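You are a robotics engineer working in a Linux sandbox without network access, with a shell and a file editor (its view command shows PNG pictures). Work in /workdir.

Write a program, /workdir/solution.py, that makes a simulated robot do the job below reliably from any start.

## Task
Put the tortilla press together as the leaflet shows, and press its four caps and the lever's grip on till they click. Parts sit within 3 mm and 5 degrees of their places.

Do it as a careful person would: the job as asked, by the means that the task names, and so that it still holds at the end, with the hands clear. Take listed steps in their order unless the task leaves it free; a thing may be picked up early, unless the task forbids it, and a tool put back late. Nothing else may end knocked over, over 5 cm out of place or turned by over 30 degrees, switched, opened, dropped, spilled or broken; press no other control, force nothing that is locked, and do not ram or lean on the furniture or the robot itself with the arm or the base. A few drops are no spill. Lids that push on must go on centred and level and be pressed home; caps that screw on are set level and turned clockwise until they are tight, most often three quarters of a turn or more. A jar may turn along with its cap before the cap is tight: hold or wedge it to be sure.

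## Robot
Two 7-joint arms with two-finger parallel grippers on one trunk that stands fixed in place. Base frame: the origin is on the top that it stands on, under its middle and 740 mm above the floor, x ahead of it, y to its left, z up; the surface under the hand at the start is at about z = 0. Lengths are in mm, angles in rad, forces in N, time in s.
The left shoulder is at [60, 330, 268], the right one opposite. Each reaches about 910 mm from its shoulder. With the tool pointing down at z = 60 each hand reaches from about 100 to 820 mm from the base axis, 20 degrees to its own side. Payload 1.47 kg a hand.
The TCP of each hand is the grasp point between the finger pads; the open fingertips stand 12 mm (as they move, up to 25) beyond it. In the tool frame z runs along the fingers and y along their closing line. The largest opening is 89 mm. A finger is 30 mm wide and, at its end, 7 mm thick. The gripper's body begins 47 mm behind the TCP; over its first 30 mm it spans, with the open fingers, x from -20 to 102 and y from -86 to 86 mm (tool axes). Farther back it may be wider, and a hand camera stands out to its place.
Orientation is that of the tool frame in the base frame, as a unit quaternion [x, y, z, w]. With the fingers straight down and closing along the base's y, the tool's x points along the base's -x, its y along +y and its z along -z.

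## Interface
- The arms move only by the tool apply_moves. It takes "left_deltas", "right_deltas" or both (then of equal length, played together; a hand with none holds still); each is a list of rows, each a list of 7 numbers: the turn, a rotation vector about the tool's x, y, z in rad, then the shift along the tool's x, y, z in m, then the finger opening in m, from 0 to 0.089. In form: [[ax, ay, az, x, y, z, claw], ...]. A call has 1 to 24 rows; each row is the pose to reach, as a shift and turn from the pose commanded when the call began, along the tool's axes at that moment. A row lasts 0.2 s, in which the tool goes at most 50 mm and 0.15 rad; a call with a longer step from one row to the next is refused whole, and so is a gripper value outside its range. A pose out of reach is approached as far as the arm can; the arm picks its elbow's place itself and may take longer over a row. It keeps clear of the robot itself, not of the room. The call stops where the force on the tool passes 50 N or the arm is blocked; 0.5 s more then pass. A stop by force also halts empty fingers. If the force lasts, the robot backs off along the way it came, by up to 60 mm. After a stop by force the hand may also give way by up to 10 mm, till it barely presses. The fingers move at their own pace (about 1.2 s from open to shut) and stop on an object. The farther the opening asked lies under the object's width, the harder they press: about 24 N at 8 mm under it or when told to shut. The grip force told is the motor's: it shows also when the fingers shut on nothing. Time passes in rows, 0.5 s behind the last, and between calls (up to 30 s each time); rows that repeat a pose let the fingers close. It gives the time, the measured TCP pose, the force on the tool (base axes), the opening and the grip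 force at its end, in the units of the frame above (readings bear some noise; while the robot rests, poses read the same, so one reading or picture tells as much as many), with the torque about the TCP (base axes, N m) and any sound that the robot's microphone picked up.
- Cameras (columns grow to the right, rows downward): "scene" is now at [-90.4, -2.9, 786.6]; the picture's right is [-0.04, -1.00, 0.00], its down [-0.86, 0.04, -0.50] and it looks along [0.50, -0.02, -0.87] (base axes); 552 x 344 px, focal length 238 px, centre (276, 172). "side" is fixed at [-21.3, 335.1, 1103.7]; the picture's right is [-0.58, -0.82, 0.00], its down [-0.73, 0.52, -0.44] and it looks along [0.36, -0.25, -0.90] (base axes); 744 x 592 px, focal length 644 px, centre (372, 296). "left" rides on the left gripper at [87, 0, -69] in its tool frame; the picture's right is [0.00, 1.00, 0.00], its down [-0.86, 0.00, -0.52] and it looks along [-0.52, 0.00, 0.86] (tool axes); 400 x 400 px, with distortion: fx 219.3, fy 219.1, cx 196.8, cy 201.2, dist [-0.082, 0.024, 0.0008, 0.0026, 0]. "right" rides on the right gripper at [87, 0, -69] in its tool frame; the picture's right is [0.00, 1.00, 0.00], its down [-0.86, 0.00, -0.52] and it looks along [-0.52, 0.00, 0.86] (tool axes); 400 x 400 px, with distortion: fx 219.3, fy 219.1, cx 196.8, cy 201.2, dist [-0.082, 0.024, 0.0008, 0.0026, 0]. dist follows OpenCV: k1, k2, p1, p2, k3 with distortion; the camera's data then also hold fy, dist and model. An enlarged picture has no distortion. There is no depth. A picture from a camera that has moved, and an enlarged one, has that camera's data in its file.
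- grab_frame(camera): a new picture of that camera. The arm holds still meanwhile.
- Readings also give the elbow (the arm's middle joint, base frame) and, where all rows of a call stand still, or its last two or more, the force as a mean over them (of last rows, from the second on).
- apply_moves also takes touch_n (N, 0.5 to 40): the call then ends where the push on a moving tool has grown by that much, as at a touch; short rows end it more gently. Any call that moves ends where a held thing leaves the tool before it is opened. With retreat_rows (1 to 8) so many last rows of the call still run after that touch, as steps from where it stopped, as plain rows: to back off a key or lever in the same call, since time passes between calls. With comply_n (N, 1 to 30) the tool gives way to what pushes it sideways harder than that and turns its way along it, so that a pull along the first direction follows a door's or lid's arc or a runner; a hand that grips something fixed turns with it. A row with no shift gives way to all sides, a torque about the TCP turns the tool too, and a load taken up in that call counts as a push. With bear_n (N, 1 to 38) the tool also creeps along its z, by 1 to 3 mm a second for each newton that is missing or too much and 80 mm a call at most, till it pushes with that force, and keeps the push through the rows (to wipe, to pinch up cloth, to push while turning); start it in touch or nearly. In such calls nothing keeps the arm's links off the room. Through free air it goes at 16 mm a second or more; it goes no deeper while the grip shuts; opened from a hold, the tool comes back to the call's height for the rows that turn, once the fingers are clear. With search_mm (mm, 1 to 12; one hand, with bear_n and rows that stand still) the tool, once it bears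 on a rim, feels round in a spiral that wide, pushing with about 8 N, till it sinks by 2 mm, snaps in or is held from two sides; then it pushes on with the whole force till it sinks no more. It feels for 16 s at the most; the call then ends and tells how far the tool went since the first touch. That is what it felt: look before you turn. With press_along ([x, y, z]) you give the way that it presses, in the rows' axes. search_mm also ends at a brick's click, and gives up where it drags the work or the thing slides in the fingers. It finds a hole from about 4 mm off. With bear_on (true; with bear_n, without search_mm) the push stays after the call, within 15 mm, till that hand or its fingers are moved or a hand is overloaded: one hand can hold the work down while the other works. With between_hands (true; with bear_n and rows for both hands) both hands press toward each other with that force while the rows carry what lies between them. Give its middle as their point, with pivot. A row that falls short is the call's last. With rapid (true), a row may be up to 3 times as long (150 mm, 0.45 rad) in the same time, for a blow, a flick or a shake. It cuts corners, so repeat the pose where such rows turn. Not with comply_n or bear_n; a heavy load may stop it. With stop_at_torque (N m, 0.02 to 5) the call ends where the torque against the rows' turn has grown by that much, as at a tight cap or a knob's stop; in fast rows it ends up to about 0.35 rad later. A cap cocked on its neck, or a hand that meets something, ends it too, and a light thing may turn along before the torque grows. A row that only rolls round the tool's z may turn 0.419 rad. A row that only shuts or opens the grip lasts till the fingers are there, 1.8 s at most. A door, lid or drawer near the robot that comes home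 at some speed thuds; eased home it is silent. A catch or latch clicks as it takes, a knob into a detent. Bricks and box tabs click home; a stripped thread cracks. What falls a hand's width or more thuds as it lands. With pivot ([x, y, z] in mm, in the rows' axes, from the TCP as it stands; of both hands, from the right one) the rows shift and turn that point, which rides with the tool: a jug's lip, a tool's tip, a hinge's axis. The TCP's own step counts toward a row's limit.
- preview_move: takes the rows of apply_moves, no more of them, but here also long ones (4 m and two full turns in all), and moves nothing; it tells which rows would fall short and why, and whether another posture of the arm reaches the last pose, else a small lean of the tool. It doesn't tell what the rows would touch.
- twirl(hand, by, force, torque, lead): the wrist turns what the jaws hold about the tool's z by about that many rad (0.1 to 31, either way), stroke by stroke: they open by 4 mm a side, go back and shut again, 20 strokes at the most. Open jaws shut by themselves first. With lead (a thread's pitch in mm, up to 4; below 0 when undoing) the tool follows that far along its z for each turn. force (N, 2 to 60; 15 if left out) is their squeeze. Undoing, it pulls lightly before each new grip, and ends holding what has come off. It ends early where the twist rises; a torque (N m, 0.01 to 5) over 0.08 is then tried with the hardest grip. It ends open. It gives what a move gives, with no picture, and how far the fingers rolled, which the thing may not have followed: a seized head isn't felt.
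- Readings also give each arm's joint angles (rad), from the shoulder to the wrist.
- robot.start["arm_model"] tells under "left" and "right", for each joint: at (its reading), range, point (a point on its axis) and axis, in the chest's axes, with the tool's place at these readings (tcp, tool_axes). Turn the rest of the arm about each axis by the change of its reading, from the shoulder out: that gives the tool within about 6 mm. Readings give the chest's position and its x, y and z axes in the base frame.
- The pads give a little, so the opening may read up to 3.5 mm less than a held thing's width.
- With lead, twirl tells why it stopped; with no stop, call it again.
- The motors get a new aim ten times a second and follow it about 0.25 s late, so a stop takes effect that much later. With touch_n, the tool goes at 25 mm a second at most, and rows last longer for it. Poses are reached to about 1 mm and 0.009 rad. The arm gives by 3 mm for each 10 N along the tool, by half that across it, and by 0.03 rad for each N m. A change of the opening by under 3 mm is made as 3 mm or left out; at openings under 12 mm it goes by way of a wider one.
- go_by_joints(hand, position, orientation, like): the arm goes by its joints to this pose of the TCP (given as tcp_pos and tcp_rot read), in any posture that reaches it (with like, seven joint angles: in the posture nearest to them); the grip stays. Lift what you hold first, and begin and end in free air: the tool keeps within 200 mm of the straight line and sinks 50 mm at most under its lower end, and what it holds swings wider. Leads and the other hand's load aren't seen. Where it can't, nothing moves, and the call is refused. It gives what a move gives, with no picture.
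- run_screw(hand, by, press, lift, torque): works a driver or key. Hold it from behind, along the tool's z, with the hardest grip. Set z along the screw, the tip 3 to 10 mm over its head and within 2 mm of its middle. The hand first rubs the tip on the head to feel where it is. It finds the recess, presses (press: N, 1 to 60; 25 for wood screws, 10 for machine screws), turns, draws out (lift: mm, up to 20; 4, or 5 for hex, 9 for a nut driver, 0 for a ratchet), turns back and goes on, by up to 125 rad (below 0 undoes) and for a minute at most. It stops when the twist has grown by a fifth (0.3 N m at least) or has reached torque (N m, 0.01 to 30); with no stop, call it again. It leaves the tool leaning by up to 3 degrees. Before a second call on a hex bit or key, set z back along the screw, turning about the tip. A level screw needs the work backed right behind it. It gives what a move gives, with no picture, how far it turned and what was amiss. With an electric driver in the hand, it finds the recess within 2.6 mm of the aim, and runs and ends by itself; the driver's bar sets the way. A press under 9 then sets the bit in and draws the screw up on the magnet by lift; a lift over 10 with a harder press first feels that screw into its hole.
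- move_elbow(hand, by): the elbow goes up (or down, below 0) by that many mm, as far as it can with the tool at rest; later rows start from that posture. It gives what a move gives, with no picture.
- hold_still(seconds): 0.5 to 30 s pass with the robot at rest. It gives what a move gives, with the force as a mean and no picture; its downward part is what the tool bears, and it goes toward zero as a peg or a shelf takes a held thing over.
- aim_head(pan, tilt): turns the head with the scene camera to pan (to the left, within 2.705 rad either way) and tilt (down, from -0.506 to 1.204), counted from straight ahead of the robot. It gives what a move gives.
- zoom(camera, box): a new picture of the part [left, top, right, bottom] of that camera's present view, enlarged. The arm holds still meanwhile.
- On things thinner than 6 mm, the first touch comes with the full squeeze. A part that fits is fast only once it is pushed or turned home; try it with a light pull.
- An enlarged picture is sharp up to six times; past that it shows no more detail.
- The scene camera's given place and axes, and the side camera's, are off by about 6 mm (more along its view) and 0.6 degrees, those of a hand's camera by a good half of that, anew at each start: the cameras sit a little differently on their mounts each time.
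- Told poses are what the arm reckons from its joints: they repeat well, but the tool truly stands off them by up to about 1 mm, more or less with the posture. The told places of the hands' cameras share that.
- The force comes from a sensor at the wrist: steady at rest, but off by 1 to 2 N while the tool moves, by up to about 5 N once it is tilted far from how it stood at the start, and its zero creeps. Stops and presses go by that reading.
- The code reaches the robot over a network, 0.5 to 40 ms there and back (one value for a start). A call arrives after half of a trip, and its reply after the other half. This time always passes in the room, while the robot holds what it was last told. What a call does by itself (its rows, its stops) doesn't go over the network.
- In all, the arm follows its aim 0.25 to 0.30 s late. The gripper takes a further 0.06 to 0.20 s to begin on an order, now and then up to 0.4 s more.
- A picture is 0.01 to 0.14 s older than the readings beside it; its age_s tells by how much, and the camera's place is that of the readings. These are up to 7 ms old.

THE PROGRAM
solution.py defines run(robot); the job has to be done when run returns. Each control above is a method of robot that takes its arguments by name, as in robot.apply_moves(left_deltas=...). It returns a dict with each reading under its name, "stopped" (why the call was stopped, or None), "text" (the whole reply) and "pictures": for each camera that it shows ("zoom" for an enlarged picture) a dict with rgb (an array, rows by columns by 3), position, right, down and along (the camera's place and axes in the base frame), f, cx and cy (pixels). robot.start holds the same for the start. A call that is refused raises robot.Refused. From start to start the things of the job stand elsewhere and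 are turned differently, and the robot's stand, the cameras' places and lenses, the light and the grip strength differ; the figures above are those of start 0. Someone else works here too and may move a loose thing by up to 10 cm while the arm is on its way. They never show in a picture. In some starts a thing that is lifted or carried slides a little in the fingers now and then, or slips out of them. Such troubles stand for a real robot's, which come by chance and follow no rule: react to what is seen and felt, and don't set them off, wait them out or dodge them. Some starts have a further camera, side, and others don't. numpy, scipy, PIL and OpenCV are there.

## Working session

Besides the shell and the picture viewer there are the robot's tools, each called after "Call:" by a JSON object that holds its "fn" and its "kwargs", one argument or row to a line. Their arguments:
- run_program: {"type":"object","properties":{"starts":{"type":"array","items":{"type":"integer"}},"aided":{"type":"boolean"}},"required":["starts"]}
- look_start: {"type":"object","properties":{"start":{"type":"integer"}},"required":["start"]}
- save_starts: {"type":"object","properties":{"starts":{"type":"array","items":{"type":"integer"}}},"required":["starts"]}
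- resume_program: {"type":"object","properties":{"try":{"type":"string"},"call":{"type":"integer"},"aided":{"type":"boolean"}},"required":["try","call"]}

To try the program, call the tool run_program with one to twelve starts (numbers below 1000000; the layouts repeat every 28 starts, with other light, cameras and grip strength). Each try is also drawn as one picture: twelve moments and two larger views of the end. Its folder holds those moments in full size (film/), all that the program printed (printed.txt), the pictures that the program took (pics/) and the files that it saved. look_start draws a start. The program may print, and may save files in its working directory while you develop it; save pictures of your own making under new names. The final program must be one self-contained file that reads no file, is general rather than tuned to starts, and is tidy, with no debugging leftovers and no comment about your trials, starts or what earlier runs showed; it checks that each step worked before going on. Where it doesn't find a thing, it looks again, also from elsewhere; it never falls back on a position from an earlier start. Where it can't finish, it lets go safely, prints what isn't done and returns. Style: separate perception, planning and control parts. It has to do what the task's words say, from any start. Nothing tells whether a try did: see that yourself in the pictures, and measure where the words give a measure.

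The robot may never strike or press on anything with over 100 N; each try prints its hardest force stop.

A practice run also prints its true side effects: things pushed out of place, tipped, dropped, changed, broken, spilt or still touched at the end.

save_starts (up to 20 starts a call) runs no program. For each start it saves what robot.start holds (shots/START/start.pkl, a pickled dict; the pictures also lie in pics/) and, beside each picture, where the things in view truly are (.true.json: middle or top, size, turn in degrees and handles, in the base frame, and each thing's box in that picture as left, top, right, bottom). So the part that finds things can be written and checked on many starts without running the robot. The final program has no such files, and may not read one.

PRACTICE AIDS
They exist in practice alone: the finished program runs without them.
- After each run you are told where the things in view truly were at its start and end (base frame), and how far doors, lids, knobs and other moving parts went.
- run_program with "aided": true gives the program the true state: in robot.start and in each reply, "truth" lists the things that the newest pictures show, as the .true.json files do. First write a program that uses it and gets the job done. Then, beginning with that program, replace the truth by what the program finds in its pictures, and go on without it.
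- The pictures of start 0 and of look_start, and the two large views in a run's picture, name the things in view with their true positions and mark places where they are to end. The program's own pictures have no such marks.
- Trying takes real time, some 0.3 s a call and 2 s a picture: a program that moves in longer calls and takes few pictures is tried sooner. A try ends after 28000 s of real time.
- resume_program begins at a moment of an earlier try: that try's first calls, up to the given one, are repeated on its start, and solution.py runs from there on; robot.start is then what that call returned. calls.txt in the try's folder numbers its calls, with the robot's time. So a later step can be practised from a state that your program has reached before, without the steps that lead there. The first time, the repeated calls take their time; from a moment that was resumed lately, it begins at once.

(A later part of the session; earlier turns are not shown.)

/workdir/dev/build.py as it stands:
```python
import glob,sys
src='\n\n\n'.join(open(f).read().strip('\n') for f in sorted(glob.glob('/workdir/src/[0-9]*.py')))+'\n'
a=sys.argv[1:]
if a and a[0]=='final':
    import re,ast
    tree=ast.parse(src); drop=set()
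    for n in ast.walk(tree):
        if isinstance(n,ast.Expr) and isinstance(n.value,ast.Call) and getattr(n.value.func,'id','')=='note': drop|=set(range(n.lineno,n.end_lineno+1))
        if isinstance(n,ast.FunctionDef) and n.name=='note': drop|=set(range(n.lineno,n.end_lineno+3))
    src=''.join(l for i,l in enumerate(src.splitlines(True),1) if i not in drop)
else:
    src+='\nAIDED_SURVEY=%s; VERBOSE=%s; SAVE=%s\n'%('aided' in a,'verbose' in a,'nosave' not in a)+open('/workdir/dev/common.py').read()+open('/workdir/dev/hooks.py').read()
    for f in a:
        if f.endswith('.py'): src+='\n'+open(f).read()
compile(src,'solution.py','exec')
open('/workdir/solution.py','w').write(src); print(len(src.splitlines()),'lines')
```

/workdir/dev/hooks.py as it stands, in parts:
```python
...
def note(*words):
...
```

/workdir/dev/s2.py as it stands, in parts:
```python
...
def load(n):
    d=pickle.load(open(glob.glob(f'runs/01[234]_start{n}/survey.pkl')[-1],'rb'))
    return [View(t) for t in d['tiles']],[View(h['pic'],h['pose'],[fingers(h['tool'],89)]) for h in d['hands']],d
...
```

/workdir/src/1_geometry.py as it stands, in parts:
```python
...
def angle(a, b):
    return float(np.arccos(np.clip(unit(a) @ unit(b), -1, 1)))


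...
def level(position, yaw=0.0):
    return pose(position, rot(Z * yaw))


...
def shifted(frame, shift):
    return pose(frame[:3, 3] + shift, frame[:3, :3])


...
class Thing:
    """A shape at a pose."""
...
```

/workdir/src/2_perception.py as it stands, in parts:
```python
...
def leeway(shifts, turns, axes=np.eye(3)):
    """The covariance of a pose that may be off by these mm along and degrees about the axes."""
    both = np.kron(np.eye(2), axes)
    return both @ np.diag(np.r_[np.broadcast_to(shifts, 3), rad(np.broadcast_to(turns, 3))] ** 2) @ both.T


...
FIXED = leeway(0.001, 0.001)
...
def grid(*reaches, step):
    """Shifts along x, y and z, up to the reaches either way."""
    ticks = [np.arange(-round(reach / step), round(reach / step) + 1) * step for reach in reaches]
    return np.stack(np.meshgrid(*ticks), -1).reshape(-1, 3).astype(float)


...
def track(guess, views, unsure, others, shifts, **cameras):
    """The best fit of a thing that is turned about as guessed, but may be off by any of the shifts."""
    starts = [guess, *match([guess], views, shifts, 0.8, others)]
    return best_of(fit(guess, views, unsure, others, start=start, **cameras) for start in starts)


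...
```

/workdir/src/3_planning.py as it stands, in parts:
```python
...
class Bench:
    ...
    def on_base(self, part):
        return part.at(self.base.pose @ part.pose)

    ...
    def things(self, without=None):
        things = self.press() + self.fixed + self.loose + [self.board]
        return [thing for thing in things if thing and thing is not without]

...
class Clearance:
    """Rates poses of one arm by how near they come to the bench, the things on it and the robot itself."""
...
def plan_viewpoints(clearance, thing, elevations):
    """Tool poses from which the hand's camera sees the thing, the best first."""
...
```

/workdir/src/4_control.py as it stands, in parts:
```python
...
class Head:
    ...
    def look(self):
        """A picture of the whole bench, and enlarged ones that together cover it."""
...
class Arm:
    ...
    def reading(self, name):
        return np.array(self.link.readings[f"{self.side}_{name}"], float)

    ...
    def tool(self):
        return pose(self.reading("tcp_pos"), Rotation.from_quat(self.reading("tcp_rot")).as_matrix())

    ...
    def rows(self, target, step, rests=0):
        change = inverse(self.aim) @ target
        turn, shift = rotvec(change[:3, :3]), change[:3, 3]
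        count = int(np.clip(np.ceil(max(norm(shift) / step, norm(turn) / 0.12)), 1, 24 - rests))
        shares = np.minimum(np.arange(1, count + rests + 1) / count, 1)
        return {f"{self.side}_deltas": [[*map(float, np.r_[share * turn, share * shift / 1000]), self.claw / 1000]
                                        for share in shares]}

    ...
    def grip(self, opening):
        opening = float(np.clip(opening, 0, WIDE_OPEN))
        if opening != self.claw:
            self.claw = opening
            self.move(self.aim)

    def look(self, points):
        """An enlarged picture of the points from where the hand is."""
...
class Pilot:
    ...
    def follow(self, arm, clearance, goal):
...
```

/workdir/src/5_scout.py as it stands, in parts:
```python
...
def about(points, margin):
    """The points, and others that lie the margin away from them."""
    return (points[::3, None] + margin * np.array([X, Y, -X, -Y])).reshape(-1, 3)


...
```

View /workdir/runs/014_start8/film.png

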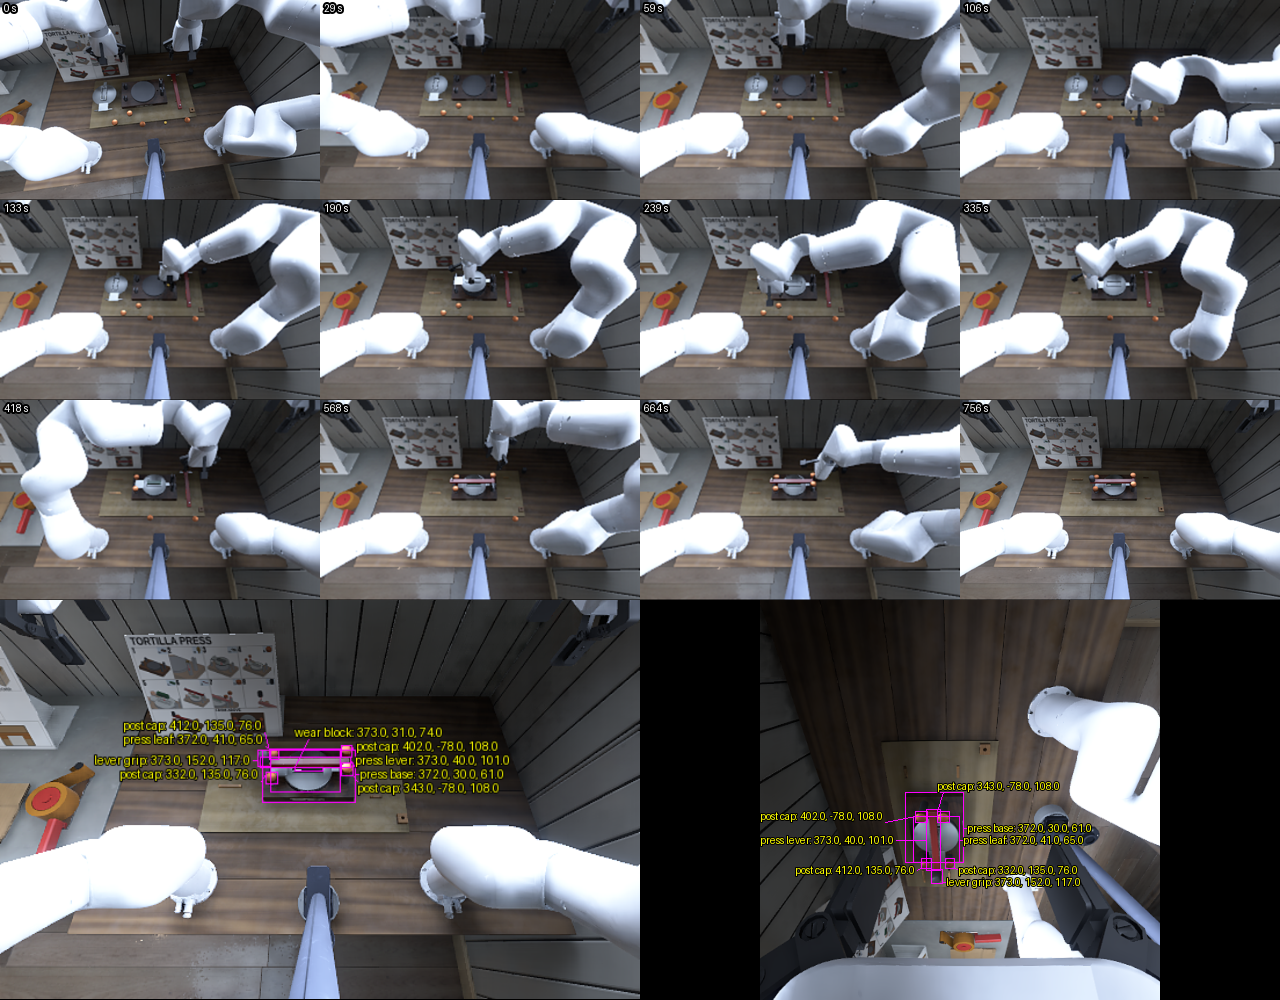

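```bash
cd /workdir; cut -c1-200 runs/014_start8/log.txt | grep -v " bear " | head -150
```

```text
t0 c0 v0 STEP thickness pin
t12 c10 v0 furniture [board c[359.8  40.7   6.5] yaw -0.1 tilt 0.5@-169 sh 0.56 sc 569] [leaflet c[624.7 339.3 135.3] yaw 1.2 tilt 29.6@1 sh 0.31 sc -191]
t12 c10 v0 base [base c[369.9  32.5  76.5] yaw -90.2 tilt 0.3@141 sh 0.66 sc 1286]
t39 c28 v6 calibrate [base c[371.9  30.   63. ] yaw -89.6 tilt 0.1@76 sh 0.53 sc 2038] [ 1.8 -3.2 -4.2][ 0.5  0.2 -0.4] [np.float64(0.58), np.float64(0.46), np.float64(0.52), np.float64(0.47), np.floa
t69 c47 v12 calibrate [base c[373.4  30.4  62. ] yaw -89.7 tilt 0.3@179 sh 0.55 sc 2333] [-4.1 -0.8 -3.5][ 0.2 -0.4  0. ] [np.float64(0.57), np.float64(0.47), np.float64(0.59), np.float64(0.48), np.fl
t76 c56 v12 base [base c[369.8  32.6  76.6] yaw -90.2 tilt 0.3@139 sh 0.65 sc 1237]
t76 c56 v12 head [ 8.8  3.7 15. ][ 0.  -0.4 -0.4]
t76 c56 v12 furniture [board c[354.   42.9   4.4] yaw 0.4 tilt 0.3@-130 sh 0.76 sc 1309] [leaflet c[615.2 338.3 133.4] yaw 3.3 tilt 29.1@-0 sh 0.48 sc 176]
t76 c56 v12 large [leaf c[384.5 270.1  29.5] yaw 0.3 tilt 0.6@159 sh 0.48 sc 252]
t76 c56 v12 large [lever c[ 375.  -171.    29.6] yaw 0.5 tilt 2.4@-115 sh 0.54 sc 412]
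t76 c56 v12 spot 0.73 [cap c[183.8  52.6   7. ] yaw -1.6 tilt 19.8@-163 sh 0.89 sc 71]
t76 c56 v12 spot 0.73 [cap c[208.2 203.4  16.9] yaw 0.1 tilt 3.7@-33 sh 0.69 sc 44]
t76 c56 v12 spot 0.73 [cap c[ 178.7 -200.9    6.8] yaw 0.3 tilt 11.0@166 sh 0.71 sc 51]
t76 c56 v12 spot 0.69 [cap c[254.2 120.3  16.8] yaw 0.0 tilt 2.0@-57 sh 0.79 sc 59]
t76 c56 v12 spot 0.65 [pin c[173.6 -75.6  13.5] yaw 0.1 tilt 1.9@165 sh 0.66 sc 33]
t76 c56 v12 spot 0.55 [block c[ 401.5 -324.9   10.4] yaw 100.3 tilt 0.8@-162 sh 0.82 sc 153]
t76 c56 v12 spot 0.68 [grip c[ 512.3 -293.1   18. ] yaw 0.1 tilt 6.0@159 sh 0.74 sc 53]
t98 c65 v14 examine [pin c[173.  -74.2  12.8] yaw -0.0 tilt 0.3@-150 sh 0.90 sc 141]
t98 c65 v14 plan pin c[173.  -74.2  12.8] yaw -0.0 tilt 0.3@-150 cost 1.9 right pick [172.8 -74.3  44.3] lean 0 place [373.8 -52.1  80.7] lean 0 open 32 True
t110 c73 v15 before pick [pin c[172.6 -74.5  12.8] yaw -0.0 tilt 0.3@-152 sh 0.96 sc 77] [-0.3 -0.3 -0. ]
t116 c76 v15 picked 15.80 [ 0.1 -0.1 -0.3][-0.   0.2 -0.1]
t127 c84 v16 hold [pin c[374.  -52.1  68.8] yaw -179.8 tilt 0.6@169 sh 0.86 sc 39] [ 0.1 -0.1  0.8][-0.1  0.5  0. ]
t127 c84 v16 anchor [base c[372.1  30.7  62. ] yaw -89.6 tilt 0.3@-179 sh 0.80 sc 132] [-1.3  0.3 -0. ]
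t130 c86 v16 lowered True 4.68 [-0.3 -1.3  0.5]
t132 c87 v16 lowered True 4.18 [-0.1 -2.4  0.8]
t140 c92 v16 touch True -0.25
t156 c105 v18 examine [pin c[372.6 -52.9  41.4] yaw 0.0 tilt 0.0@-180 sh 0.88 sc 102]
t156 c105 v18 check [base c[372.1  30.4  61.7] yaw -89.7 tilt 0.3@-177 sh 0.89 sc 196] 0.86 -0.25 0.23 True [ 0.9 -0.  -0.2]
t156 c105 v18 STEP leaf
t166 c111 v20 examine [leaf c[384.  268.8  29.5] yaw 0.1 tilt 0.5@-109 sh 0.54 sc 505]
t166 c111 v20 plan leaf c[384.  268.8  29.5] yaw 0.1 tilt 0.5@-109 cost 0.2 right pick [379.8 268.6  52.8] lean 1 place [373.2  45.9  87.6] lean 0 open 48 True
t178 c118 v21 before pick [leaf c[383.4 268.8  29.6] yaw 0.2 tilt 0.6@-113 sh 0.58 sc 291] [-0.6 -0.   0.2]
t183 c121 v21 picked 32.00 [ 0.6 -0.3  1.5][-0.1  0.1 -0.1]
t191 c129 v22 hold [leaf c[373.   42.3  99.1] yaw -89.8 tilt 0.7@132 sh 0.56 sc 230] [ 0.5 -0.3 -0.4][-0.  -0.4  0.4]
t191 c129 v22 anchor [base c[371.8  30.1  61.9] yaw -89.8 tilt 0.3@178 sh 0.41 sc 5] [-1.7 -0.3 -0. ]
t197 c131 v22 lowered True -0.30 [-0.4 -1.5 -2. ]
t206 c140 v24 examine [leaf c[373.3  41.3  64.2] yaw -89.4 tilt 0.2@-69 sh 0.60 sc 658]
t206 c140 v24 check [base c[373.2  30.6  61.5] yaw -89.7 tilt 0.2@-178 sh 0.52 sc 346] 0.61 0.40 0.45 True [0.6 0.1 0.4]
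t206 c140 v24 STEP cap 1 on the short posts
t220 c147 v26 examine [cap c[252.7 120.7  19.8] yaw 0.0 tilt 0.4@-11 sh 0.94 sc 178]
t232 c154 v28 examine [cap c[253.5 121.1  18.3] yaw 0.0 tilt 0.5@-118 sh 0.95 sc 171]
t232 c154 v28 plan cap c[253.5 121.1  18.3] yaw 0.0 tilt 0.5@-118 cost -0.3 right pick [253.4 121.   37.7] lean 1 place [412.8 136.1  95.3] lean 0 open 47 True
t244 c162 v29 before pick [cap c[253.1 120.7  18.3] yaw -0.0 tilt 0.5@-121 sh 0.98 sc 97] [-0.4 -0.5 -0. ]
t249 c165 v29 picked 30.20 [-0.3  0.2 -0.4][-0.1  0.  -0.1]
t257 c173 v30 hold [cap c[412.5 136.   98.6] yaw -89.4 tilt 0.2@142 sh 0.95 sc 54] [ 0.2 -0.1  0.3][ 0.  -0.2  0. ]
t257 c173 v30 anchor [base c[372.   30.4  62. ] yaw -89.6 tilt 0.3@178 sh 0.74 sc 149] [-1.5 -0.  -0. ]
t261 c175 v30 lowered True 0.38 [ 0.4 -1.8 -0.3]
t268 c180 v30 touch True 1.08
t282 c192 v30   ! apply_moves None {'heard': 'snap'}
t292 c200 v32 examine [cap c[412.5 136.3  75.8] yaw -89.6 tilt 0.1@165 sh 0.95 sc 181]
t292 c200 v32 check [base c[372.8  30.6  62. ] yaw -89.8 tilt 0.3@-178 sh 0.81 sc 252] 0.20 -0.22 0.21 True [-0.1  0.2 -0.2]
t292 c200 v32 STEP cap 2 on the short posts
t298 c206 v34 examine [cap c[208.1 204.4  18. ] yaw 0.0 tilt 0.3@-56 sh 0.97 sc 189]
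t298 c206 v34 plan cap c[208.1 204.4  18. ] yaw 0.0 tilt 0.3@-56 cost 0.3 right pick [208.2 204.3  37.4] lean 0 place [332.8 135.7  94.9] lean 0 open 47 True
t318 c214 v35 before pick [cap c[208.  204.   18.1] yaw 22.5 tilt 0.3@-62 sh 0.98 sc 96] [-0.1 -0.5  0. ]
t323 c217 v35 picked 31.00 [ 0.2 -0.5  0.2][ 0.1  0.2 -0. ]
t331 c225 v36 hold [cap c[332.5 135.5  98.3] yaw -89.5 tilt 0.6@100 sh 0.95 sc 57] [ 0.  -0.1 -0.2][ 0.1 -0.6  0. ]
t331 c225 v36 anchor [base c[372.6  30.6  62. ] yaw -89.6 tilt 0.3@177 sh 0.80 sc 196] [-0.9  0.3 -0. ]
t335 c227 v36 lowered True 0.88 [ 0.  -1.3 -0.1]
t342 c232 v36 touch True 1.17
t348 c237 v36   ! apply_moves None {'heard': 'snap'}
t358 c245 v38 examine [cap c[332.2 136.6  75.7] yaw -89.7 tilt 0.0@-35 sh 0.97 sc 187]
t358 c245 v38 check [base c[372.7  31.2  62.2] yaw -89.7 tilt 0.3@-177 sh 0.84 sc 291] 0.08 -0.08 0.31 True [-0.1  0.  -0.1]
t358 c245 v38 STEP wear block
t365 c251 v40 examine [block c[ 398.9 -326.2    9.7] yaw 99.9 tilt 0.8@-11 sh 0.88 sc 333]
t365 c251 v40 plan block c[ 398.9 -326.2    9.7] yaw 99.9 tilt 0.8@-11 cost 1.3 right pick [ 399.3 -326.3   37.6] lean 1 place [373.4  32.3 100.3] lean 0 open 38 True
t377 c259 v41 before pick [block c[ 399.2 -325.4    9.7] yaw 100.0 tilt 0.8@-11 sh 0.83 sc 115] [ 0.3  0.8 -0. ]
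t382 c262 v41 picked 22.00 [ 0.2  0.3 -0.1][-0.2 -0.1  0.2]
t392 c270 v42 hold [block c[373.1  32.   98.8] yaw -89.6 tilt 0.3@-155 sh 0.80 sc 67] [-0.3 -0.1 -0.3][ 0.1  0.3 -0.5]
t392 c270 v42 anchor [leaf c[372.   41.6  64.2] yaw -89.7 tilt 0.3@-178 sh 0.74 sc 240] [-1.5  0.4 -0. ]
t396 c272 v42 lowered True 0.82 [ 0.  -0.8  0. ]
t406 c281 v44 examine [block c[372.6  32.7  72.8] yaw -89.8 tilt 0.6@-24 sh 0.77 sc 173]
t406 c281 v44 check [leaf c[372.7  41.5  63.9] yaw -89.5 tilt 0.3@-173 sh 0.75 sc 649] 0.19 0.68 0.86 True [-0.1 -0.2  0.7]
t406 c281 v44 STEP lever
t419 c288 v46 examine [lever c[ 369.3 -169.7   36.7] yaw 0.4 tilt 0.4@-72 sh 0.60 sc 426]
t419 c288 v46 plan lever c[ 369.3 -169.7   36.7] yaw 0.4 tilt 0.4@-72 cost 0.1 left pick [ 374.3 -169.8   48. ] lean 0 place [373.2  35.9 110.8] lean 0 open 38 True
t426 c295 v47 before pick [lever c[ 369.5 -170.    36.8] yaw 0.4 tilt 0.4@-95 sh 0.53 sc 109] [ 0.1 -0.3  0.1]
t432 c298 v47 picked 22.00 [-0.2 -0.  -0.2][-0.1  0.2  0. ]
t443 c306 v48 hold [lever c[372.9  41.  138.2] yaw -89.1 tilt 0.4@-115 sh 0.67 sc 151] [-0.1 -0.1 -1.3][ 0.2  0.3 -0.5]
t443 c306 v48 anchor [base c[371.3  30.1  62. ] yaw -89.6 tilt 0.3@-180 sh 0.47 sc 59] [-2.1 -0.3  0. ]
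t448 c308 v48 lowered True 3.53 [-0.2 -0.1 -1.7]
t449 c309 v48 lowered True 3.43 [-0.2  0.3 -1.6]
t462 c318 v50 examine [lever c[372.3  40.8 102.5] yaw -89.6 tilt 0.2@-74 sh 0.56 sc 318]
t462 c318 v50 check [base c[372.3  30.2  63.1] yaw -89.6 tilt 0.3@170 sh 0.47 sc 208] 0.28 1.88 0.42 True [-0.1  0.3  1.9]
t462 c318 v50 STEP cap 1 on the tall posts
t472 c327 v52 examine [cap c[181.9  52.2  14.3] yaw -0.0 tilt 30.3@-179 sh 0.97 sc 189]
t472 c327 v52 plan cap c[181.9  52.2  14.3] yaw -0.0 tilt 30.3@-179 cost 3.3 left pick [175.9  52.2  36.9] lean 15 place [397.3 -77.  130.4] lean 15 open 47 True
t476 c328 v52 SETBACK there is no free way for the left arm
t484 c338 v52 follow base [base c[373.7  30.7  61.9] yaw -89.8 tilt 0.2@-171 sh 0.66 sc 933] [ 0.3  0.3 -0. ]
t484 c338 v52 spot 0.73 [cap c[183.7  52.3   7.1] yaw -0.3 tilt 19.8@-174 sh 0.94 sc 78]
t484 c338 v52 spot 0.73 [cap c[ 178.7 -200.7    6.9] yaw 0.3 tilt 10.6@162 sh 0.70 sc 50]
t484 c338 v52 spot 0.68 [grip c[ 512.3 -293.1   18. ] yaw 0.1 tilt 4.2@156 sh 0.74 sc 53]
t499 c345 v54 examine [cap c[181.3  52.4  15. ] yaw -1.2 tilt 30.4@-179 sh 0.98 sc 178]
t513 c352 v56 examine [cap c[182.2  53.4  13.5] yaw -1.2 tilt 31.0@-179 sh 0.97 sc 190]
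t513 c352 v56 plan cap c[182.2  53.4  13.5] yaw -1.2 tilt 31.0@-179 cost 3.9 right pick [175.6  50.9  35.8] lean 18 place [403.6 -83.2 130.5] lean 15 open 47 True
t526 c360 v57 before pick [cap c[180.8  53.2  13.5] yaw -24.9 tilt 31.0@-179 sh 0.97 sc 89] [-1.4 -0.2  0. ]
t531 c363 v57 picked 30.20 [0.  0.3 0.3][ 0.1  0.2 -0. ]
t538 c371 v58 hold [cap c[403.7 -77.1 129.8] yaw -89.7 tilt 0.7@128 sh 0.93 sc 54] [-0.  -0.1  0.5][ 0.  -0.5  0. ]
t538 c371 v58 anchor [base c[371.9  30.2  61.9] yaw -89.6 tilt 0.3@180 sh 0.54 sc 39] [-1.5 -0.2 -0. ]
t542 c373 v58 lowered True -0.05 [ 0.8 -0.6 -0.5]
t551 c380 v58 touch True 1.00
t559 c387 v58   ! apply_moves None {'heard': 'snap'}
t569 c395 v60 examine [cap c[403.1 -76.9 107.3] yaw -89.6 tilt 0.2@-42 sh 0.92 sc 172]
t569 c395 v60 check [base c[372.7  30.5  61.6] yaw -89.7 tilt 0.3@-175 sh 0.68 sc 123] 0.03 -0.26 0.41 True [ 0.   0.  -0.3]
t569 c395 v60 STEP cap 2 on the tall posts
t583 c407 v62 examine [cap c[ 175.7 -198.    13.1] yaw 0.0 tilt 23.0@-179 sh 0.96 sc 187]
t583 c407 v62 plan cap c[ 175.7 -198.    13.1] yaw 0.0 tilt 23.0@-179 cost 5.6 left pick [ 166.7 -198.1   34.8] lean 7 place [343.4 -77.2 131.2] lean 30 open 47 True
t593 c415 v63 before pick [cap c[ 176.4 -198.    13.1] yaw -179.4 tilt 23.0@-179 sh 0.13 sc -44] [ 0.7 -0.  -0. ]
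t593 c415 v63 SETBACK the cap has moved
t598 c425 v63 follow base [base c[373.8  30.8  61.9] yaw -89.7 tilt 0.2@-177 sh 0.66 sc 887] [ 0.4  0.4 -0.1]
t598 c425 v63 spot 0.71 [cap c[ 111.9 -118.3    6.8] yaw -0.0 tilt 1.3@-101 sh 0.85 sc 76]
t598 c425 v63 spot 0.68 [grip c[ 512.4 -293.1   18. ] yaw 0.2 tilt 5.5@154 sh 0.79 sc 61]
t610 c436 v65 examine [cap c[ 110.8 -117.4    5.5] yaw -0.0 tilt 0.1@-132 sh 0.98 sc 195]
t627 c450 v67 examine [cap c[ 110.4 -117.     7.6] yaw 0.0 tilt 0.3@-56 sh 0.97 sc 192]
t627 c450 v67 plan cap c[ 110.4 -117.     7.6] yaw 0.0 tilt 0.3@-56 cost 4.0 right pick [ 104.7 -114.7   30.2] lean 15 place [343.6 -83.5 130.2] lean 15 open 47 True
t641 c459 v68 before pick [cap c[ 110.4 -116.6    7.6] yaw 157.5 tilt 0.3@-56 sh 0.96 sc 90] [ 0.1  0.4 -0. ]
t646 c462 v68 picked 30.20 [-0.1  0.2 -0.6][0.1 0.  0.1]
t656 c470 v69 hold [cap c[343.2 -77.4 129.7] yaw -89.8 tilt 0.4@-121 sh 0.92 sc 52] [-0.6 -0.1  1. ][-0.   0.2 -0. ]
t656 c470 v69 anchor [base c[372.1  30.7  62. ] yaw -89.8 tilt 0.3@180 sh 0.62 sc 48] [-1.3  0.3 -0. ]
t660 c472 v69 lowered True 1.46 [ 0.4 -0.4 -0.5]
t669 c479 v69 touch True 1.29
t675 c484 v69   ! apply_moves None {'heard': 'snap'}
t685 c492 v71 examine [cap c[343.5 -77.1 107.6] yaw -0.0 tilt 0.3@-116 sh 0.92 sc 170]
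t685 c492 v71 check [base c[373.7  30.5  62. ] yaw -89.9 tilt 0.3@180 sh 0.64 sc 122] 0.16 -0.05 0.31 True [ 0.  -0.2 -0. ]
t685 c492 v71 STEP grip
t693 c498 v73 examine [grip c[ 511.2 -294.5   16. ] yaw -0.0 tilt 0.5@-93 sh 0.84 sc 143]
t693 c498 v73 plan grip c[ 511.2 -294.5   16. ] yaw -0.0 tilt 0.5@-93 cost 0.2 right pick [ 511.2 -294.7   34.6] lean 0 place [372.8 153.  134. ] lean 0 open 48 True
t702 c505 v74 before pick [grip c[ 511.3 -294.1   16. ] yaw 45.0 tilt 0.5@-100 sh 0.87 sc 75] [0.1 0.4 0. ]
t708 c508 v74 picked 31.70 [-0.1 -0.5  0.5][-0.2  0.1  0.1]
t716 c514 v75 hold [grip c[372.6 152.5 147. ] yaw -90.1 tilt 0.7@103 sh 0.86 sc 43] [-0.2 -0.1 -0.4][ 0.1 -0.5  0. ]
t716 c514 v75 anchor [lever c[372.8  41.3  99.6] yaw -89.6 tilt 0.3@179 sh 0.77 sc 115] [-0.7  0.4  0. ]
t721 c516 v75 lowered True -0.66 [ 0.3 -0.9  0.4]
t730 c521 v75 touch True 0.95
t740 c530 v75   ! apply_moves None {'heard': 'snap, pop'}
t742 c531 v75   ! apply_moves None {'heard': 'snap'}
t750 c538 v77 examine [grip c[373.2 152.7 114. ] yaw -89.9 tilt 0.7@123 sh 0.82 sc 131]
t750 c538 v77 check [lever c[374.5  40.7  99.7] yaw -89.5 tilt 0.3@-179 sh 0.78 sc 83] 0.27 -1.58 0.63 True [ 0.1 -0.3 -1.6]
t756 c539 v77 END [] cpu 88.75
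```

```bash
cd /workdir; grep -n "" runs/014_start8/log.txt | sed -n '/STEP grip/,$p' | cut -c1-160; grep -E "^(52[2-9]|53[0-2]) " runs/014_start8/replies.txt | cut -c1-900 | tail -4; echo; grep -E " bear |touch|heard" runs/014_start8/log.txt | head -50
```

```text
163:t685 c492 v71 STEP grip
164:t693 c498 v73 examine [grip c[ 511.2 -294.5   16. ] yaw -0.0 tilt 0.5@-93 sh 0.84 sc 143]
165:t693 c498 v73 plan grip c[ 511.2 -294.5   16. ] yaw -0.0 tilt 0.5@-93 cost 0.2 right pick [ 511.2 -294.7   34.6] lean 0 place [372.8 153.  134. ] lean 0 ope
166:t702 c505 v74 before pick [grip c[ 511.3 -294.1   16. ] yaw 45.0 tilt 0.5@-100 sh 0.87 sc 75] [0.1 0.4 0. ]
167:t708 c508 v74 picked 31.70 [-0.1 -0.5  0.5][-0.2  0.1  0.1]
168:t716 c514 v75 hold [grip c[372.6 152.5 147. ] yaw -90.1 tilt 0.7@103 sh 0.86 sc 43] [-0.2 -0.1 -0.4][ 0.1 -0.5  0. ]
169:t716 c514 v75 anchor [lever c[372.8  41.3  99.6] yaw -89.6 tilt 0.3@179 sh 0.77 sc 115] [-0.7  0.4  0. ]
170:t721 c516 v75 lowered True -0.66 [ 0.3 -0.9  0.4]
171:t730 c521 v75 touch True 0.95
172:t730 c521 v75 bear [ 0.  -0.1  1.3] 159.40
173:t731 c522 v75 bear [-0.1  0.5  3.3] 159.10
174:t732 c523 v75 bear [-0.1 -0.3  4.7] 159.00
175:t733 c524 v75 bear [ 0.1 -0.4  7.3] 158.80
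176:t734 c525 v75 bear [-0.4 -1.   9.8] 158.70
177:t735 c526 v75 bear [-0.6 -1.7 11.6] 158.70
178:t736 c527 v75 bear [-0.4 -2.4 13.9] 158.50
179:t738 c528 v75 bear [-0.7 -2.9 16.8] 158.40
180:t739 c529 v75 bear [-0.8 -3.2 18.2] 158.30
181:t740 c530 v75   ! apply_moves None {'heard': 'snap, pop'}
182:t740 c530 v75 bear [-1.8 -3.6 20.4] 157.30
183:t742 c531 v75   ! apply_moves None {'heard': 'snap'}
184:t750 c538 v77 examine [grip c[373.2 152.7 114. ] yaw -89.9 tilt 0.7@123 sh 0.82 sc 131]
185:t750 c538 v77 check [lever c[374.5  40.7  99.7] yaw -89.5 tilt 0.3@-179 sh 0.78 sc 83] 0.27 -1.58 0.63 True [ 0.1 -0.3 -1.6]
186:t756 c539 v77 END [] cpu 88.75
529 apply_moves t: 738.9 | left_tcp_pos: [300.2, 329.7, 519.8] | left_tcp_rot: [0.708, 0.706, -0.001, -0.001] | left_force: [0.3, -0.3, 0.2] | left_mean force: [0.24, -0.25, 0.19] | left_ft_torque: [0.02, 0.05, 0.0] | left_grip_width: 88.6 | left_grasp_force: 0.1 | left_joint angles: [0.019, -0.548, -0.009, 1.658, -0.005, 2.033, 1.58] | left_elbow: [-48.0, 332.1, 546.0] | right_tcp_pos: [373.7, 154.0, 158.3] | right_tcp_rot: [0.707, 0.707, 0.007, 0.002] | right_force: [-0.4, -3.9, 17.7] | right_mean force: [-0.51, -3.94, 17.64] | right_ft_torque: [-0.1, 0.18, -0.04] | right_grip_width: 0.0 | right_grasp_force: 18.7 | right_joint angles: [0.948, 0.41, 0.059, 1.707, -0.035, 1.012, -0.552] | right_elbow: [153.8, -194.0, 515.9] | right joints allow a turn about the tool's z of: [4.189, -2.967] | chest position: [-0.2, 0.0, 268.2] | chest axes: [[1.0, 0.0, 0.0002], [0.0, 1.0, 0.0001], [-0.000
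530 apply_moves t: 740.0 | left_tcp_pos: [300.1, 329.7, 519.8] | left_tcp_rot: [0.708, 0.706, -0.001, -0.001] | left_force: [0.4, -0.3, 0.1] | left_mean force: [0.21, -0.25, 0.22] | left_ft_torque: [0.02, 0.07, 0.0] | left_grip_width: 88.6 | left_grasp_force: 0.0 | left_joint angles: [0.019, -0.548, -0.009, 1.658, -0.005, 2.033, 1.58] | left_elbow: [-48.0, 332.1, 546.0] | right_tcp_pos: [373.7, 154.5, 157.3] | right_tcp_rot: [0.707, 0.707, 0.007, 0.002] | right_force: [-1.4, -4.3, 19.9] | right_mean force: [-1.61, -4.42, 19.76] | right_ft_torque: [-0.2, 0.17, -0.07] | right_grip_width: 0.0 | right_grasp_force: 19.1 | right_joint angles: [0.948, 0.414, 0.059, 1.705, -0.035, 1.012, -0.552] | right_elbow: [153.7, -194.0, 515.1] | right joints allow a turn about the tool's z of: [4.189, -2.967] | chest position: [-0.2, 0.0, 268.2] | chest axes: [[1.0, 0.0, 0.0003], [0.0, 1.0, 0.0001], [-0.00
531 apply_moves t: 742.0 | left_tcp_pos: [300.3, 329.7, 519.7] | left_tcp_rot: [0.708, 0.706, -0.001, -0.001] | left_force: [0.1, -0.3, 0.2] | left_ft_torque: [0.02, 0.02, 0.0] | left_grip_width: 88.6 | left_grasp_force: 0.0 | left_joint angles: [0.019, -0.548, -0.009, 1.658, -0.005, 2.033, 1.58] | left_elbow: [-48.0, 332.1, 546.0] | right_tcp_pos: [371.4, 153.1, 193.0] | right_tcp_rot: [0.706, 0.708, 0.002, 0.001] | right_force: [0.6, -0.6, -0.7] | right_ft_torque: [0.08, 0.06, -0.06] | right_grip_width: 0.0 | right_grasp_force: 18.6 | right_joint angles: [0.941, 0.377, 0.07, 1.653, -0.031, 1.11, -0.553] | right_elbow: [149.1, -201.9, 521.0] | right joints allow a turn about the tool's z of: [3.84, -2.618] | chest position: [-0.1, 0.0, 268.2] | chest axes: [[1.0, 0.0, 0.0], [0.0, 1.0, 0.0], [0.0, 0.0, 1.0]] | head pan, tilt: [0.0, 1.098] | heard: snap
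532 apply_moves t: 743.9 | left_tcp_pos: [300.3, 329.7, 519.7] | left_tcp_rot: [0.708, 0.706, -0.001, -0.001] | left_force: [0.1, -0.2, 0.2] | left_mean force: [0.19, -0.25, 0.22] | left_ft_torque: [0.01, 0.02, 0.0] | left_grip_width: 88.6 | left_grasp_force: 0.0 | left_joint angles: [0.019, -0.548, -0.009, 1.658, -0.005, 2.033, 1.58] | left_elbow: [-48.0, 332.1, 546.0] | right_tcp_pos: [371.5, 153.1, 192.9] | right_tcp_rot: [0.706, 0.708, 0.002, 0.001] | right_force: [0.6, -0.6, -0.7] | right_mean force: [0.58, -0.64, -0.62] | right_ft_torque: [0.08, 0.06, -0.05] | right_grip_width: 88.9 | right_grasp_force: 0.0 | right_joint angles: [0.941, 0.377, 0.068, 1.653, -0.031, 1.11, -0.553] | right_elbow: [148.9, -201.0, 521.1] | right joints allow a turn about the tool's z of: [3.84, -2.618] | chest position: [-0.1, 0.0, 268.2] | chest axes: [[1.0, 0.0, 0.0], [0.0, 1.0, 0.0], [0.0, 0.0, 1.0]]

t140 c92 v16 touch True -0.25
t140 c92 v16 bear [0.  0.1 0.5] 80.20
t142 c93 v16 bear [-1.3 -1.1  4.8] 80.20
t143 c94 v16 bear [-2.   0.   6.5] 80.20
t144 c95 v16 bear [-2.  -1.6 10.3] 80.20
t145 c96 v16 bear [-3.  -2.3 12.6] 80.20
t268 c180 v30 touch True 1.08
t268 c180 v30 bear [-0.2 -0.2  0.8] 109.00
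t269 c181 v30 bear [-0.8 -0.9  3.4] 108.90
t270 c182 v30 bear [-1.4 -1.1  6.3] 108.90
t272 c183 v30 bear [-0.8 -1.1  7.3] 108.90
t273 c184 v30 bear [-1.8 -2.7 10.5] 108.80
t274 c185 v30 bear [-3.  -4.4 13.9] 108.80
t275 c186 v30 bear [-3.7 -4.2 16.6] 108.70
t276 c187 v30 bear [-2.9 -4.4 17.6] 108.70
t278 c188 v30 bear [-4. -6. 21.] 108.70
t279 c189 v30 bear [-4.8 -6.  23.4] 108.60
t280 c190 v30 bear [-4.1 -5.4 25.2] 108.60
t281 c191 v30 bear [-3.3 -5.3 26. ] 108.60
t282 c192 v30   ! apply_moves None {'heard': 'snap'}
t282 c192 v30 bear [-3.2 -4.5 27.8] 107.70
t342 c232 v36 touch True 1.17
t342 c232 v36 bear [0.  0.1 1.1] 108.70
t344 c233 v36 bear [-0.9 -1.3  4.2] 108.60
t345 c234 v36 bear [-1.  -0.6  5.1] 108.60
t346 c235 v36 bear [-1.9 -2.2  8.7] 108.50
t347 c236 v36 bear [-3.  -3.9 12.3] 108.40
t348 c237 v36   ! apply_moves None {'heard': 'snap'}
t348 c237 v36 bear [-3.  -5.  14.4] 107.70
t551 c380 v58 touch True 1.00
t551 c380 v58 bear [-0.4 -0.2  0.6] 140.90
t552 c381 v58 bear [-1.5 -1.2  4. ] 140.90
t553 c382 v58 bear [-3.7 -2.7  8.4] 140.80
t554 c383 v58 bear [-2.7 -3.2  9.9] 140.80
t555 c384 v58 bear [-4.1 -2.7 13.2] 140.70
t556 c385 v58 bear [-4.1 -3.8 16.5] 140.60
t558 c386 v58 bear [-5.  -4.4 18.4] 140.60
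t559 c387 v58   ! apply_moves None {'heard': 'snap'}
t559 c387 v58 bear [-4.7 -3.3 19.7] 139.60
t669 c479 v69 touch True 1.29
t669 c479 v69 bear [-0.3 -0.1  0.4] 140.90
t670 c480 v69 bear [-1.8 -1.6  4.6] 140.80
t671 c481 v69 bear [-2.5 -0.4  6.2] 140.80
t672 c482 v69 bear [-2.2 -1.5  9.6] 140.70
t674 c483 v69 bear [-3.7 -2.9 13.9] 140.60
t675 c484 v69   ! apply_moves None {'heard': 'snap'}
t675 c484 v69 bear [-4.7 -4.1 16.5] 139.30
t730 c521 v75 touch True 0.95
t730 c521 v75 bear [ 0.  -0.1  1.3] 159.40
t731 c522 v75 bear [-0.1  0.5  3.3] 159.10
```

```bash
cd /workdir
cat > dev/x3.py <<'E'
def main(job):
    arm=job.pilot.arms['right']; arm.claw=0.0; zero=arm.reading('force')
    def show(tag):
        r=job.link('grab_frame',camera='scene'); T=r['truth']; r=job.link('grab_frame',camera='right'); T=T+r['truth']
        d={(t['name'],round(t['centre'][0]/10),round(t['centre'][1]/10)):t for t in T if t['name'] in('post cap','lever grip','press lever','press leaf','wear block','press base')}
        print(tag,(arm.reading('force')-zero).round(1),arm.tool[2,3],' '.join('%s:%s'%(k[0].split()[1][:3],d[k]['centre'][2]) for k in sorted(d)))
    r=job.link('grab_frame',camera='scene'); print([t for t in r['truth'] if t['name']=='lever grip'])
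    show('')
    for k in range(13):
        r=job.link('apply_moves',**arm.rows(shifted(arm.aim,-1.2*Z),30,2)); arm.aim=shifted(arm.aim,-1.2*Z); show(r.get('heard'))
        if arm.reading('force')[2]>30: break
    for k in range(6):
        r=job.link('apply_moves',**arm.rows(shifted(arm.aim,2.5*Z),30,2)); arm.aim=shifted(arm.aim,2.5*Z); show(r.get('heard'))
E
python dev/build.py dev/x3.py; sed -n '515,524p' runs/014_start8/calls.txt | cut -c1-150
```

```text
1930 lines
515 717.5 s apply_moves
516 721.1 s apply_moves
517 722.3 s apply_moves
518 723.8 s apply_moves
519 725.6 s apply_moves
520 726.6 s apply_moves
521 729.6 s apply_moves
522 730.8 s apply_moves
523 731.9 s apply_moves
524 733.1 s apply_moves
```

Call:
{"fn": "resume_program", "kwargs": {
  "try": "014_start8",
  "call": 521,
  "aided": true
}}

```text
start 8: the program ran to its end; ended at 752 s after 60 calls; force stops 0; side effects: press knob is still touched; picture: runs/015_start8/film.png
truly, at the start (base frame, mm): press base middle [372.0, 29.0, 61.0], turned -90.0 degrees; thickness pin middle [172.0, -75.0, 14.0], turned -132.0 degrees; press leaf middle [383.0, 268.0, 31.0], turned 0.0 degrees; wear block middle [398.0, -326.0, 11.0], turned 100.0 degrees; press lever middle [369.0, -170.0, 36.0], turned 0.0 degrees; post cap middle [208.0, 203.0, 19.0], turned 135.0 degrees; post cap middle [253.0, 120.0, 19.0], turned 17.0 degrees; post cap middle [182.0, 52.0, 14.0], turned 143.0 degrees; post cap middle [176.0, -199.0, 13.0], turned 150.0 degrees; lever grip middle [510.0, -295.0, 18.0], turned 57.0 degrees; press board middle [352.0, 42.0, 14.0], turned -90.0 degrees; leaflet middle [633.0, 335.0, 133.0], turned -89.0 degrees
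truly, at the end (base frame, mm): press base middle [372.0, 30.0, 61.0], turned -90.0 degrees; thickness pin middle [373.0, -53.0, 43.0], turned 49.0 degrees; press leaf middle [372.0, 41.0, 65.0], turned -90.0 degrees; wear block middle [373.0, 31.0, 74.0], turned -90.0 degrees; press lever middle [373.0, 40.0, 101.0], turned -90.0 degrees; post cap middle [332.0, 135.0, 76.0], turned 23.0 degrees; post cap middle [412.0, 135.0, 76.0], turned -73.0 degrees; post cap middle [402.0, -78.0, 108.0], turned 79.0 degrees; post cap middle [343.0, -77.0, 108.0], turned 102.0 degrees; lever grip middle [372.0, 153.0, 116.0], turned -79.0 degrees; press board middle [352.0, 42.0, 14.0], turned -90.0 degrees; leaflet middle [633.0, 335.0, 133.0], turned -89.0 degrees
[{'name': 'lever grip', 'centre': [372.0, 153.0, 117.0], 'size': [32.0, 32.0, 36.0], 'yaw': -79.0, 'tilt': 1, 'foot_top_z': [98.0, 135.0]}]
 [0. 0. 0.] 159.1 gri:117.0 cap:76.0 cap:108.0 cap:108.0 cap:76.0 bas:61.0 lea:65.0 lev:101.0 blo:74.0
None [-0.1  1.1  0.9] 159.2 gri:117.0 cap:76.0 cap:108.0 cap:108.0 cap:76.0 bas:61.0 lea:65.0 lev:101.0 blo:74.0
None [-0.1  0.4  2.5] 159.0 gri:116.0 cap:76.0 cap:108.0 cap:108.0 cap:76.0 bas:61.0 lea:65.0 lev:101.0 blo:74.0
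None [0.1 0.  3.9] 158.9 gri:116.0 cap:76.0 cap:108.0 cap:108.0 cap:76.0 bas:61.0 lea:65.0 lev:101.0 blo:74.0
None [ 0.1 -0.2  6.3] 158.7 gri:116.0 cap:76.0 cap:108.0 cap:108.0 cap:76.0 bas:61.0 lea:65.0 lev:101.0 blo:74.0
None [-0.1 -0.3  7.7] 158.7 gri:116.0 cap:76.0 cap:108.0 cap:108.0 cap:76.0 bas:61.0 lea:65.0 lev:101.0 blo:74.0
None [-0.3 -0.8  9.1] 158.7 gri:116.0 cap:76.0 cap:108.0 cap:108.0 cap:76.0 bas:61.0 lea:65.0 lev:101.0 blo:74.0
None [-0.5 -1.5 10.4] 158.6 gri:116.0 cap:76.0 cap:108.0 cap:108.0 cap:76.0 bas:61.0 lea:65.0 lev:101.0 blo:74.0
None [-0.5 -2.1 12.1] 158.3 gri:116.0 cap:76.0 cap:108.0 cap:108.0 cap:76.0 bas:61.0 lea:65.0 lev:101.0 blo:74.0
None [-0.5 -2.4 13.3] 158.3 gri:116.0 cap:76.0 cap:108.0 cap:108.0 cap:76.0 bas:61.0 lea:65.0 lev:101.0 blo:74.0
None [-0.9 -3.2 14.8] 158.2 gri:116.0 cap:76.0 cap:108.0 cap:108.0 cap:76.0 bas:61.0 lea:65.0 lev:101.0 blo:74.0
None [-1.3 -3.9 16.3] 158.2 gri:116.0 cap:76.0 cap:108.0 cap:108.0 cap:76.0 bas:61.0 lea:65.0 lev:101.0 blo:74.0
None [-1.8 -4.6 17.9] 158.4 gri:116.0 cap:76.0 cap:108.0 cap:108.0 cap:76.0 bas:61.0 lea:65.0 lev:101.0 blo:74.0
snap [-2.7 -6.1 21.5] 157.6 gri:115.0 gri:115.0 cap:76.0 cap:108.0 cap:108.0 cap:76.0 bas:61.0 lea:65.0 lev:101.0 blo:74.0
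None [-1.2 -4.1 16.3] 157.6 gri:115.0 cap:76.0 cap:108.0 cap:108.0 cap:76.0 bas:61.0 lea:65.0 lev:101.0 blo:74.0
pop [ 0.7 -1.6 11.6] 157.8 gri:115.0 cap:76.0 cap:108.0 cap:108.0 cap:76.0 bas:61.0 lea:65.0 lev:101.0 blo:74.0
None [ 0.5 -0.4  8.7] 157.8 gri:115.0 cap:76.0 cap:108.0 cap:108.0 cap:76.0 bas:61.0 lea:65.0 lev:101.0 blo:74.0
snap [1.1 0.9 4.5] 157.9 gri:115.0 cap:76.0 cap:108.0 cap:108.0 cap:76.0 bas:61.0 lea:65.0 lev:101.0 blo:74.0
None [0.7 1.4 2. ] 158.0 gri:115.0 cap:76.0 cap:108.0 cap:108.0 cap:76.0 bas:61.0 lea:65.0 lev:101.0 blo:74.0
None [ 0.1  0.1 -0.5] 158.5 gri:116.0 cap:76.0 cap:108.0 cap:108.0 cap:76.0 bas:61.0 lea:65.0 lev:101.0 blo:74.0
```

```bash
cd /workdir; ls runs/014_start8/*.pkl | grep state | tail -3; cat >> dev/hooks.py <<'E'
def restore(job, path):
    d=pickle.load(open(path,'rb')); b=job.bench; T=lambda x:x and Thing(*x)
    b.base,b.board,b.fixed,b.loose,b.fitted=T(d['base']),T(d['board']),list(map(T,d['fixed'])),list(map(T,d['loose'])),{k:T(v) for k,v in d['fitted'].items()}
    for s,a in job.pilot.arms.items(): a.mount,a.held,a.calibrated=d['mounts'][s],T(d['held'][s]),True; a.claw=d['claw'][s]
    job.scout.head.correction,job.scout.head.calibrated=d['head'],True; job.surveyed=True
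    return d
E
python - <<'E'
import pickle
d=pickle.load(open('/workdir/runs/014_start8/state0539.pkl','rb')) if __import__('os').path.exists('/workdir/runs/014_start8/state0539.pkl') else pickle.load(open('/workdir/runs/014_start8/state0538.pkl','rb'))
open('/workdir/dev/state_lit.py','w').write('STATE=%r\n'%pickle.dumps({k:v for k,v in d.items() if k!='readings'}))
E
cat > dev/x3.py <<'E'
def main(job):
    open('s.pkl','wb').write(STATE); restore(job,'s.pkl')
    arm=job.pilot.arms['right']; arm.claw=0.0; zero=arm.reading('force'); L=job.pilot.arms['left']; b=job.bench
    caps=[b.on_base(b.fitted['cap %d on the tall posts'%k]) for k in (1,2)]; lever=b.on_base(b.fitted['lever']); grip=b.on_base(b.fitted['grip'])
    c=Clearance(b,L,arm)
    mid=Thing('cap',level((caps[0].centre+grip.centre)/2*[1,1,0]+[0,-40,90]))
    opts=[o for o in plan_viewpoints(c,mid,(25,35,45))]
    opts.sort(key=lambda o:angle(o.ray,X)+o.cost/20)
    for o in opts:
        try: job.pilot.follow(L,c,o.tool); break
        except Setback as s: print(s)
    print(o.ray)
    def show(tag):
        out=[]
        for t in caps+[grip]:
            v=L.look(about(t.surface,10)); f=track(t,[v],leeway((1,1,2),1),b.things(),grid(3,3,3,step=.8),each_view=FIXED)
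            r=f.thing.centre-t.centre; out.append('%s %.2f t%.1f (%.2f)'%(r[:2],r[2],np.degrees(angle(f.thing.axis,Z)),f.share)); note('w',f)
        print(tag,(arm.reading('force')-zero).round(1),arm.tool[2,3],' | '.join(out))
    show('')
    def go(d):
        r=job.link('apply_moves',**arm.rows(shifted(arm.aim,d*Z),30,2)); arm.aim=shifted(arm.aim,d*Z); show(r.get('heard')); return r.get('heard')
    go(-7); go(-5)
    for k in range(8):
        if go(-1.2): break
    for k in range(6): go(2.5)
E
python dev/build.py dev/state_lit.py dev/x3.py
```

```text
runs/014_start8/state0492.pkl
runs/014_start8/state0498.pkl
runs/014_start8/state0538.pkl
1950 lines
```

Call:
{"fn": "resume_program", "kwargs": {
  "try": "014_start8",
  "call": 521,
  "aided": true
}}

```text
start 8: the program ran to its end; ended at 790 s after 84 calls; force stops 0; side effects: press knob is still touched; picture: runs/016_start8/film.png
truly, at the start (base frame, mm): press base middle [372.0, 29.0, 61.0], turned -90.0 degrees; thickness pin middle [172.0, -75.0, 14.0], turned -132.0 degrees; press leaf middle [383.0, 268.0, 31.0], turned 0.0 degrees; wear block middle [398.0, -326.0, 11.0], turned 100.0 degrees; press lever middle [369.0, -170.0, 36.0], turned 0.0 degrees; post cap middle [208.0, 203.0, 19.0], turned 135.0 degrees; post cap middle [253.0, 120.0, 19.0], turned 17.0 degrees; post cap middle [182.0, 52.0, 14.0], turned 143.0 degrees; post cap middle [176.0, -199.0, 13.0], turned 150.0 degrees; lever grip middle [510.0, -295.0, 18.0], turned 57.0 degrees; press board middle [352.0, 42.0, 14.0], turned -90.0 degrees; leaflet middle [633.0, 335.0, 133.0], turned -89.0 degrees
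truly, at the end (base frame, mm): press base middle [372.0, 30.0, 61.0], turned -90.0 degrees; press leaf middle [372.0, 41.0, 65.0], turned -90.0 degrees; wear block middle [373.0, 31.0, 74.0], turned -90.0 degrees; press lever middle [372.0, 40.0, 101.0], turned -90.0 degrees; post cap middle [332.0, 136.0, 76.0], turned 23.0 degrees; post cap middle [412.0, 136.0, 76.0], turned -73.0 degrees; post cap middle [402.0, -77.0, 108.0], turned 79.0 degrees; post cap middle [342.0, -77.0, 108.0], turned 102.0 degrees; lever grip middle [372.0, 152.0, 116.0], turned -79.0 degrees; press board middle [352.0, 43.0, 14.0], turned -90.0 degrees; leaflet middle [633.0, 335.0, 133.0], turned -89.0 degrees
there is no free way for the left arm
there is no free way for the left arm
there is no free way for the left arm
there is no free way for the left arm
there is no free way for the left arm
there is no free way for the left arm
[-0.7  0.  -0.7]
 [ 0.   0.2 -0.3] 159.4 [-0.3  0. ] 1.10 t0.2 (0.97) | [-0.3 -0.3] 1.11 t0.2 (0.95) | [-0.6 -0.8] 0.67 t0.3 (0.45)
None [-0.2 -0.9  8. ] 158.7 [-0.3  0. ] 1.14 t0.1 (0.96) | [-0.3 -0.2] 1.09 t0.2 (0.95) | [0.3 0.6] 0.90 t0.2 (0.56)
None [-0.9 -3.3 15.2] 158.5 [-0.3  0. ] 1.12 t0.1 (0.97) | [-0.3 -0.2] 1.14 t0.2 (0.95) | [0.5 0.8] 0.46 t0.2 (0.57)
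None [-1.1 -4.2 15.7] 158.6 [-0.3  0.1] 1.10 t0.1 (0.97) | [-0.3 -0.1] 1.10 t0.2 (0.95) | [0.7 0.9] 0.27 t0.2 (0.57)
None [-1.5 -4.4 18. ] 158.2 [-0.2  0.2] 1.08 t0.1 (0.98) | [-0.3 -0.1] 1.08 t0.2 (0.95) | [0.9 1.1] -0.10 t0.2 (0.62)
snap [-1.4 -5.3 18.8] 157.5 [-0.3  0.2] 1.03 t0.1 (0.97) | [-0.3 -0. ] 1.06 t0.2 (0.95) | [0.8 0.9] -0.63 t0.3 (0.82)
None [-0.5 -4.  15.5] 157.6 [-0.3  0.3] 1.06 t0.1 (0.98) | [-0.3  0. ] 1.06 t0.2 (0.95) | [0.7 0.8] -0.46 t0.3 (0.56)
None [ 0.2 -2.  11.2] 157.7 [-0.3  0.3] 1.04 t0.1 (0.97) | [-0.3  0.1] 1.07 t0.1 (0.95) | [0.5 0.6] 0.08 t0.2 (0.57)
None [0.3 0.4 7.9] 157.9 [-0.3  0.3] 1.08 t0.1 (0.98) | [-0.4  0.1] 1.08 t0.1 (0.95) | [0.  0.6] 0.73 t0.2 (0.55)
None [0.3 0.4 4.1] 158.0 [-0.3  0.3] 1.00 t0.2 (0.98) | [-0.3  0.1] 1.02 t0.1 (0.95) | [-0.1  0.5] 0.95 t0.2 (0.65)
None [0.1 0.9 1.5] 157.9 [-0.3  0.3] 1.01 t0.2 (0.98) | [-0.5  0.1] 1.41 t0.1 (0.96) | [-0.5 -0. ] 0.97 t0.2 (0.63)
None [ 0.1  0.1 -0.5] 159.2 [-0.4  0.4] 1.36 t0.1 (0.96) | [-0.5  0.1] 1.42 t0.1 (0.95) | [-0.7 -0.5] 1.46 t0.2 (0.51)
```

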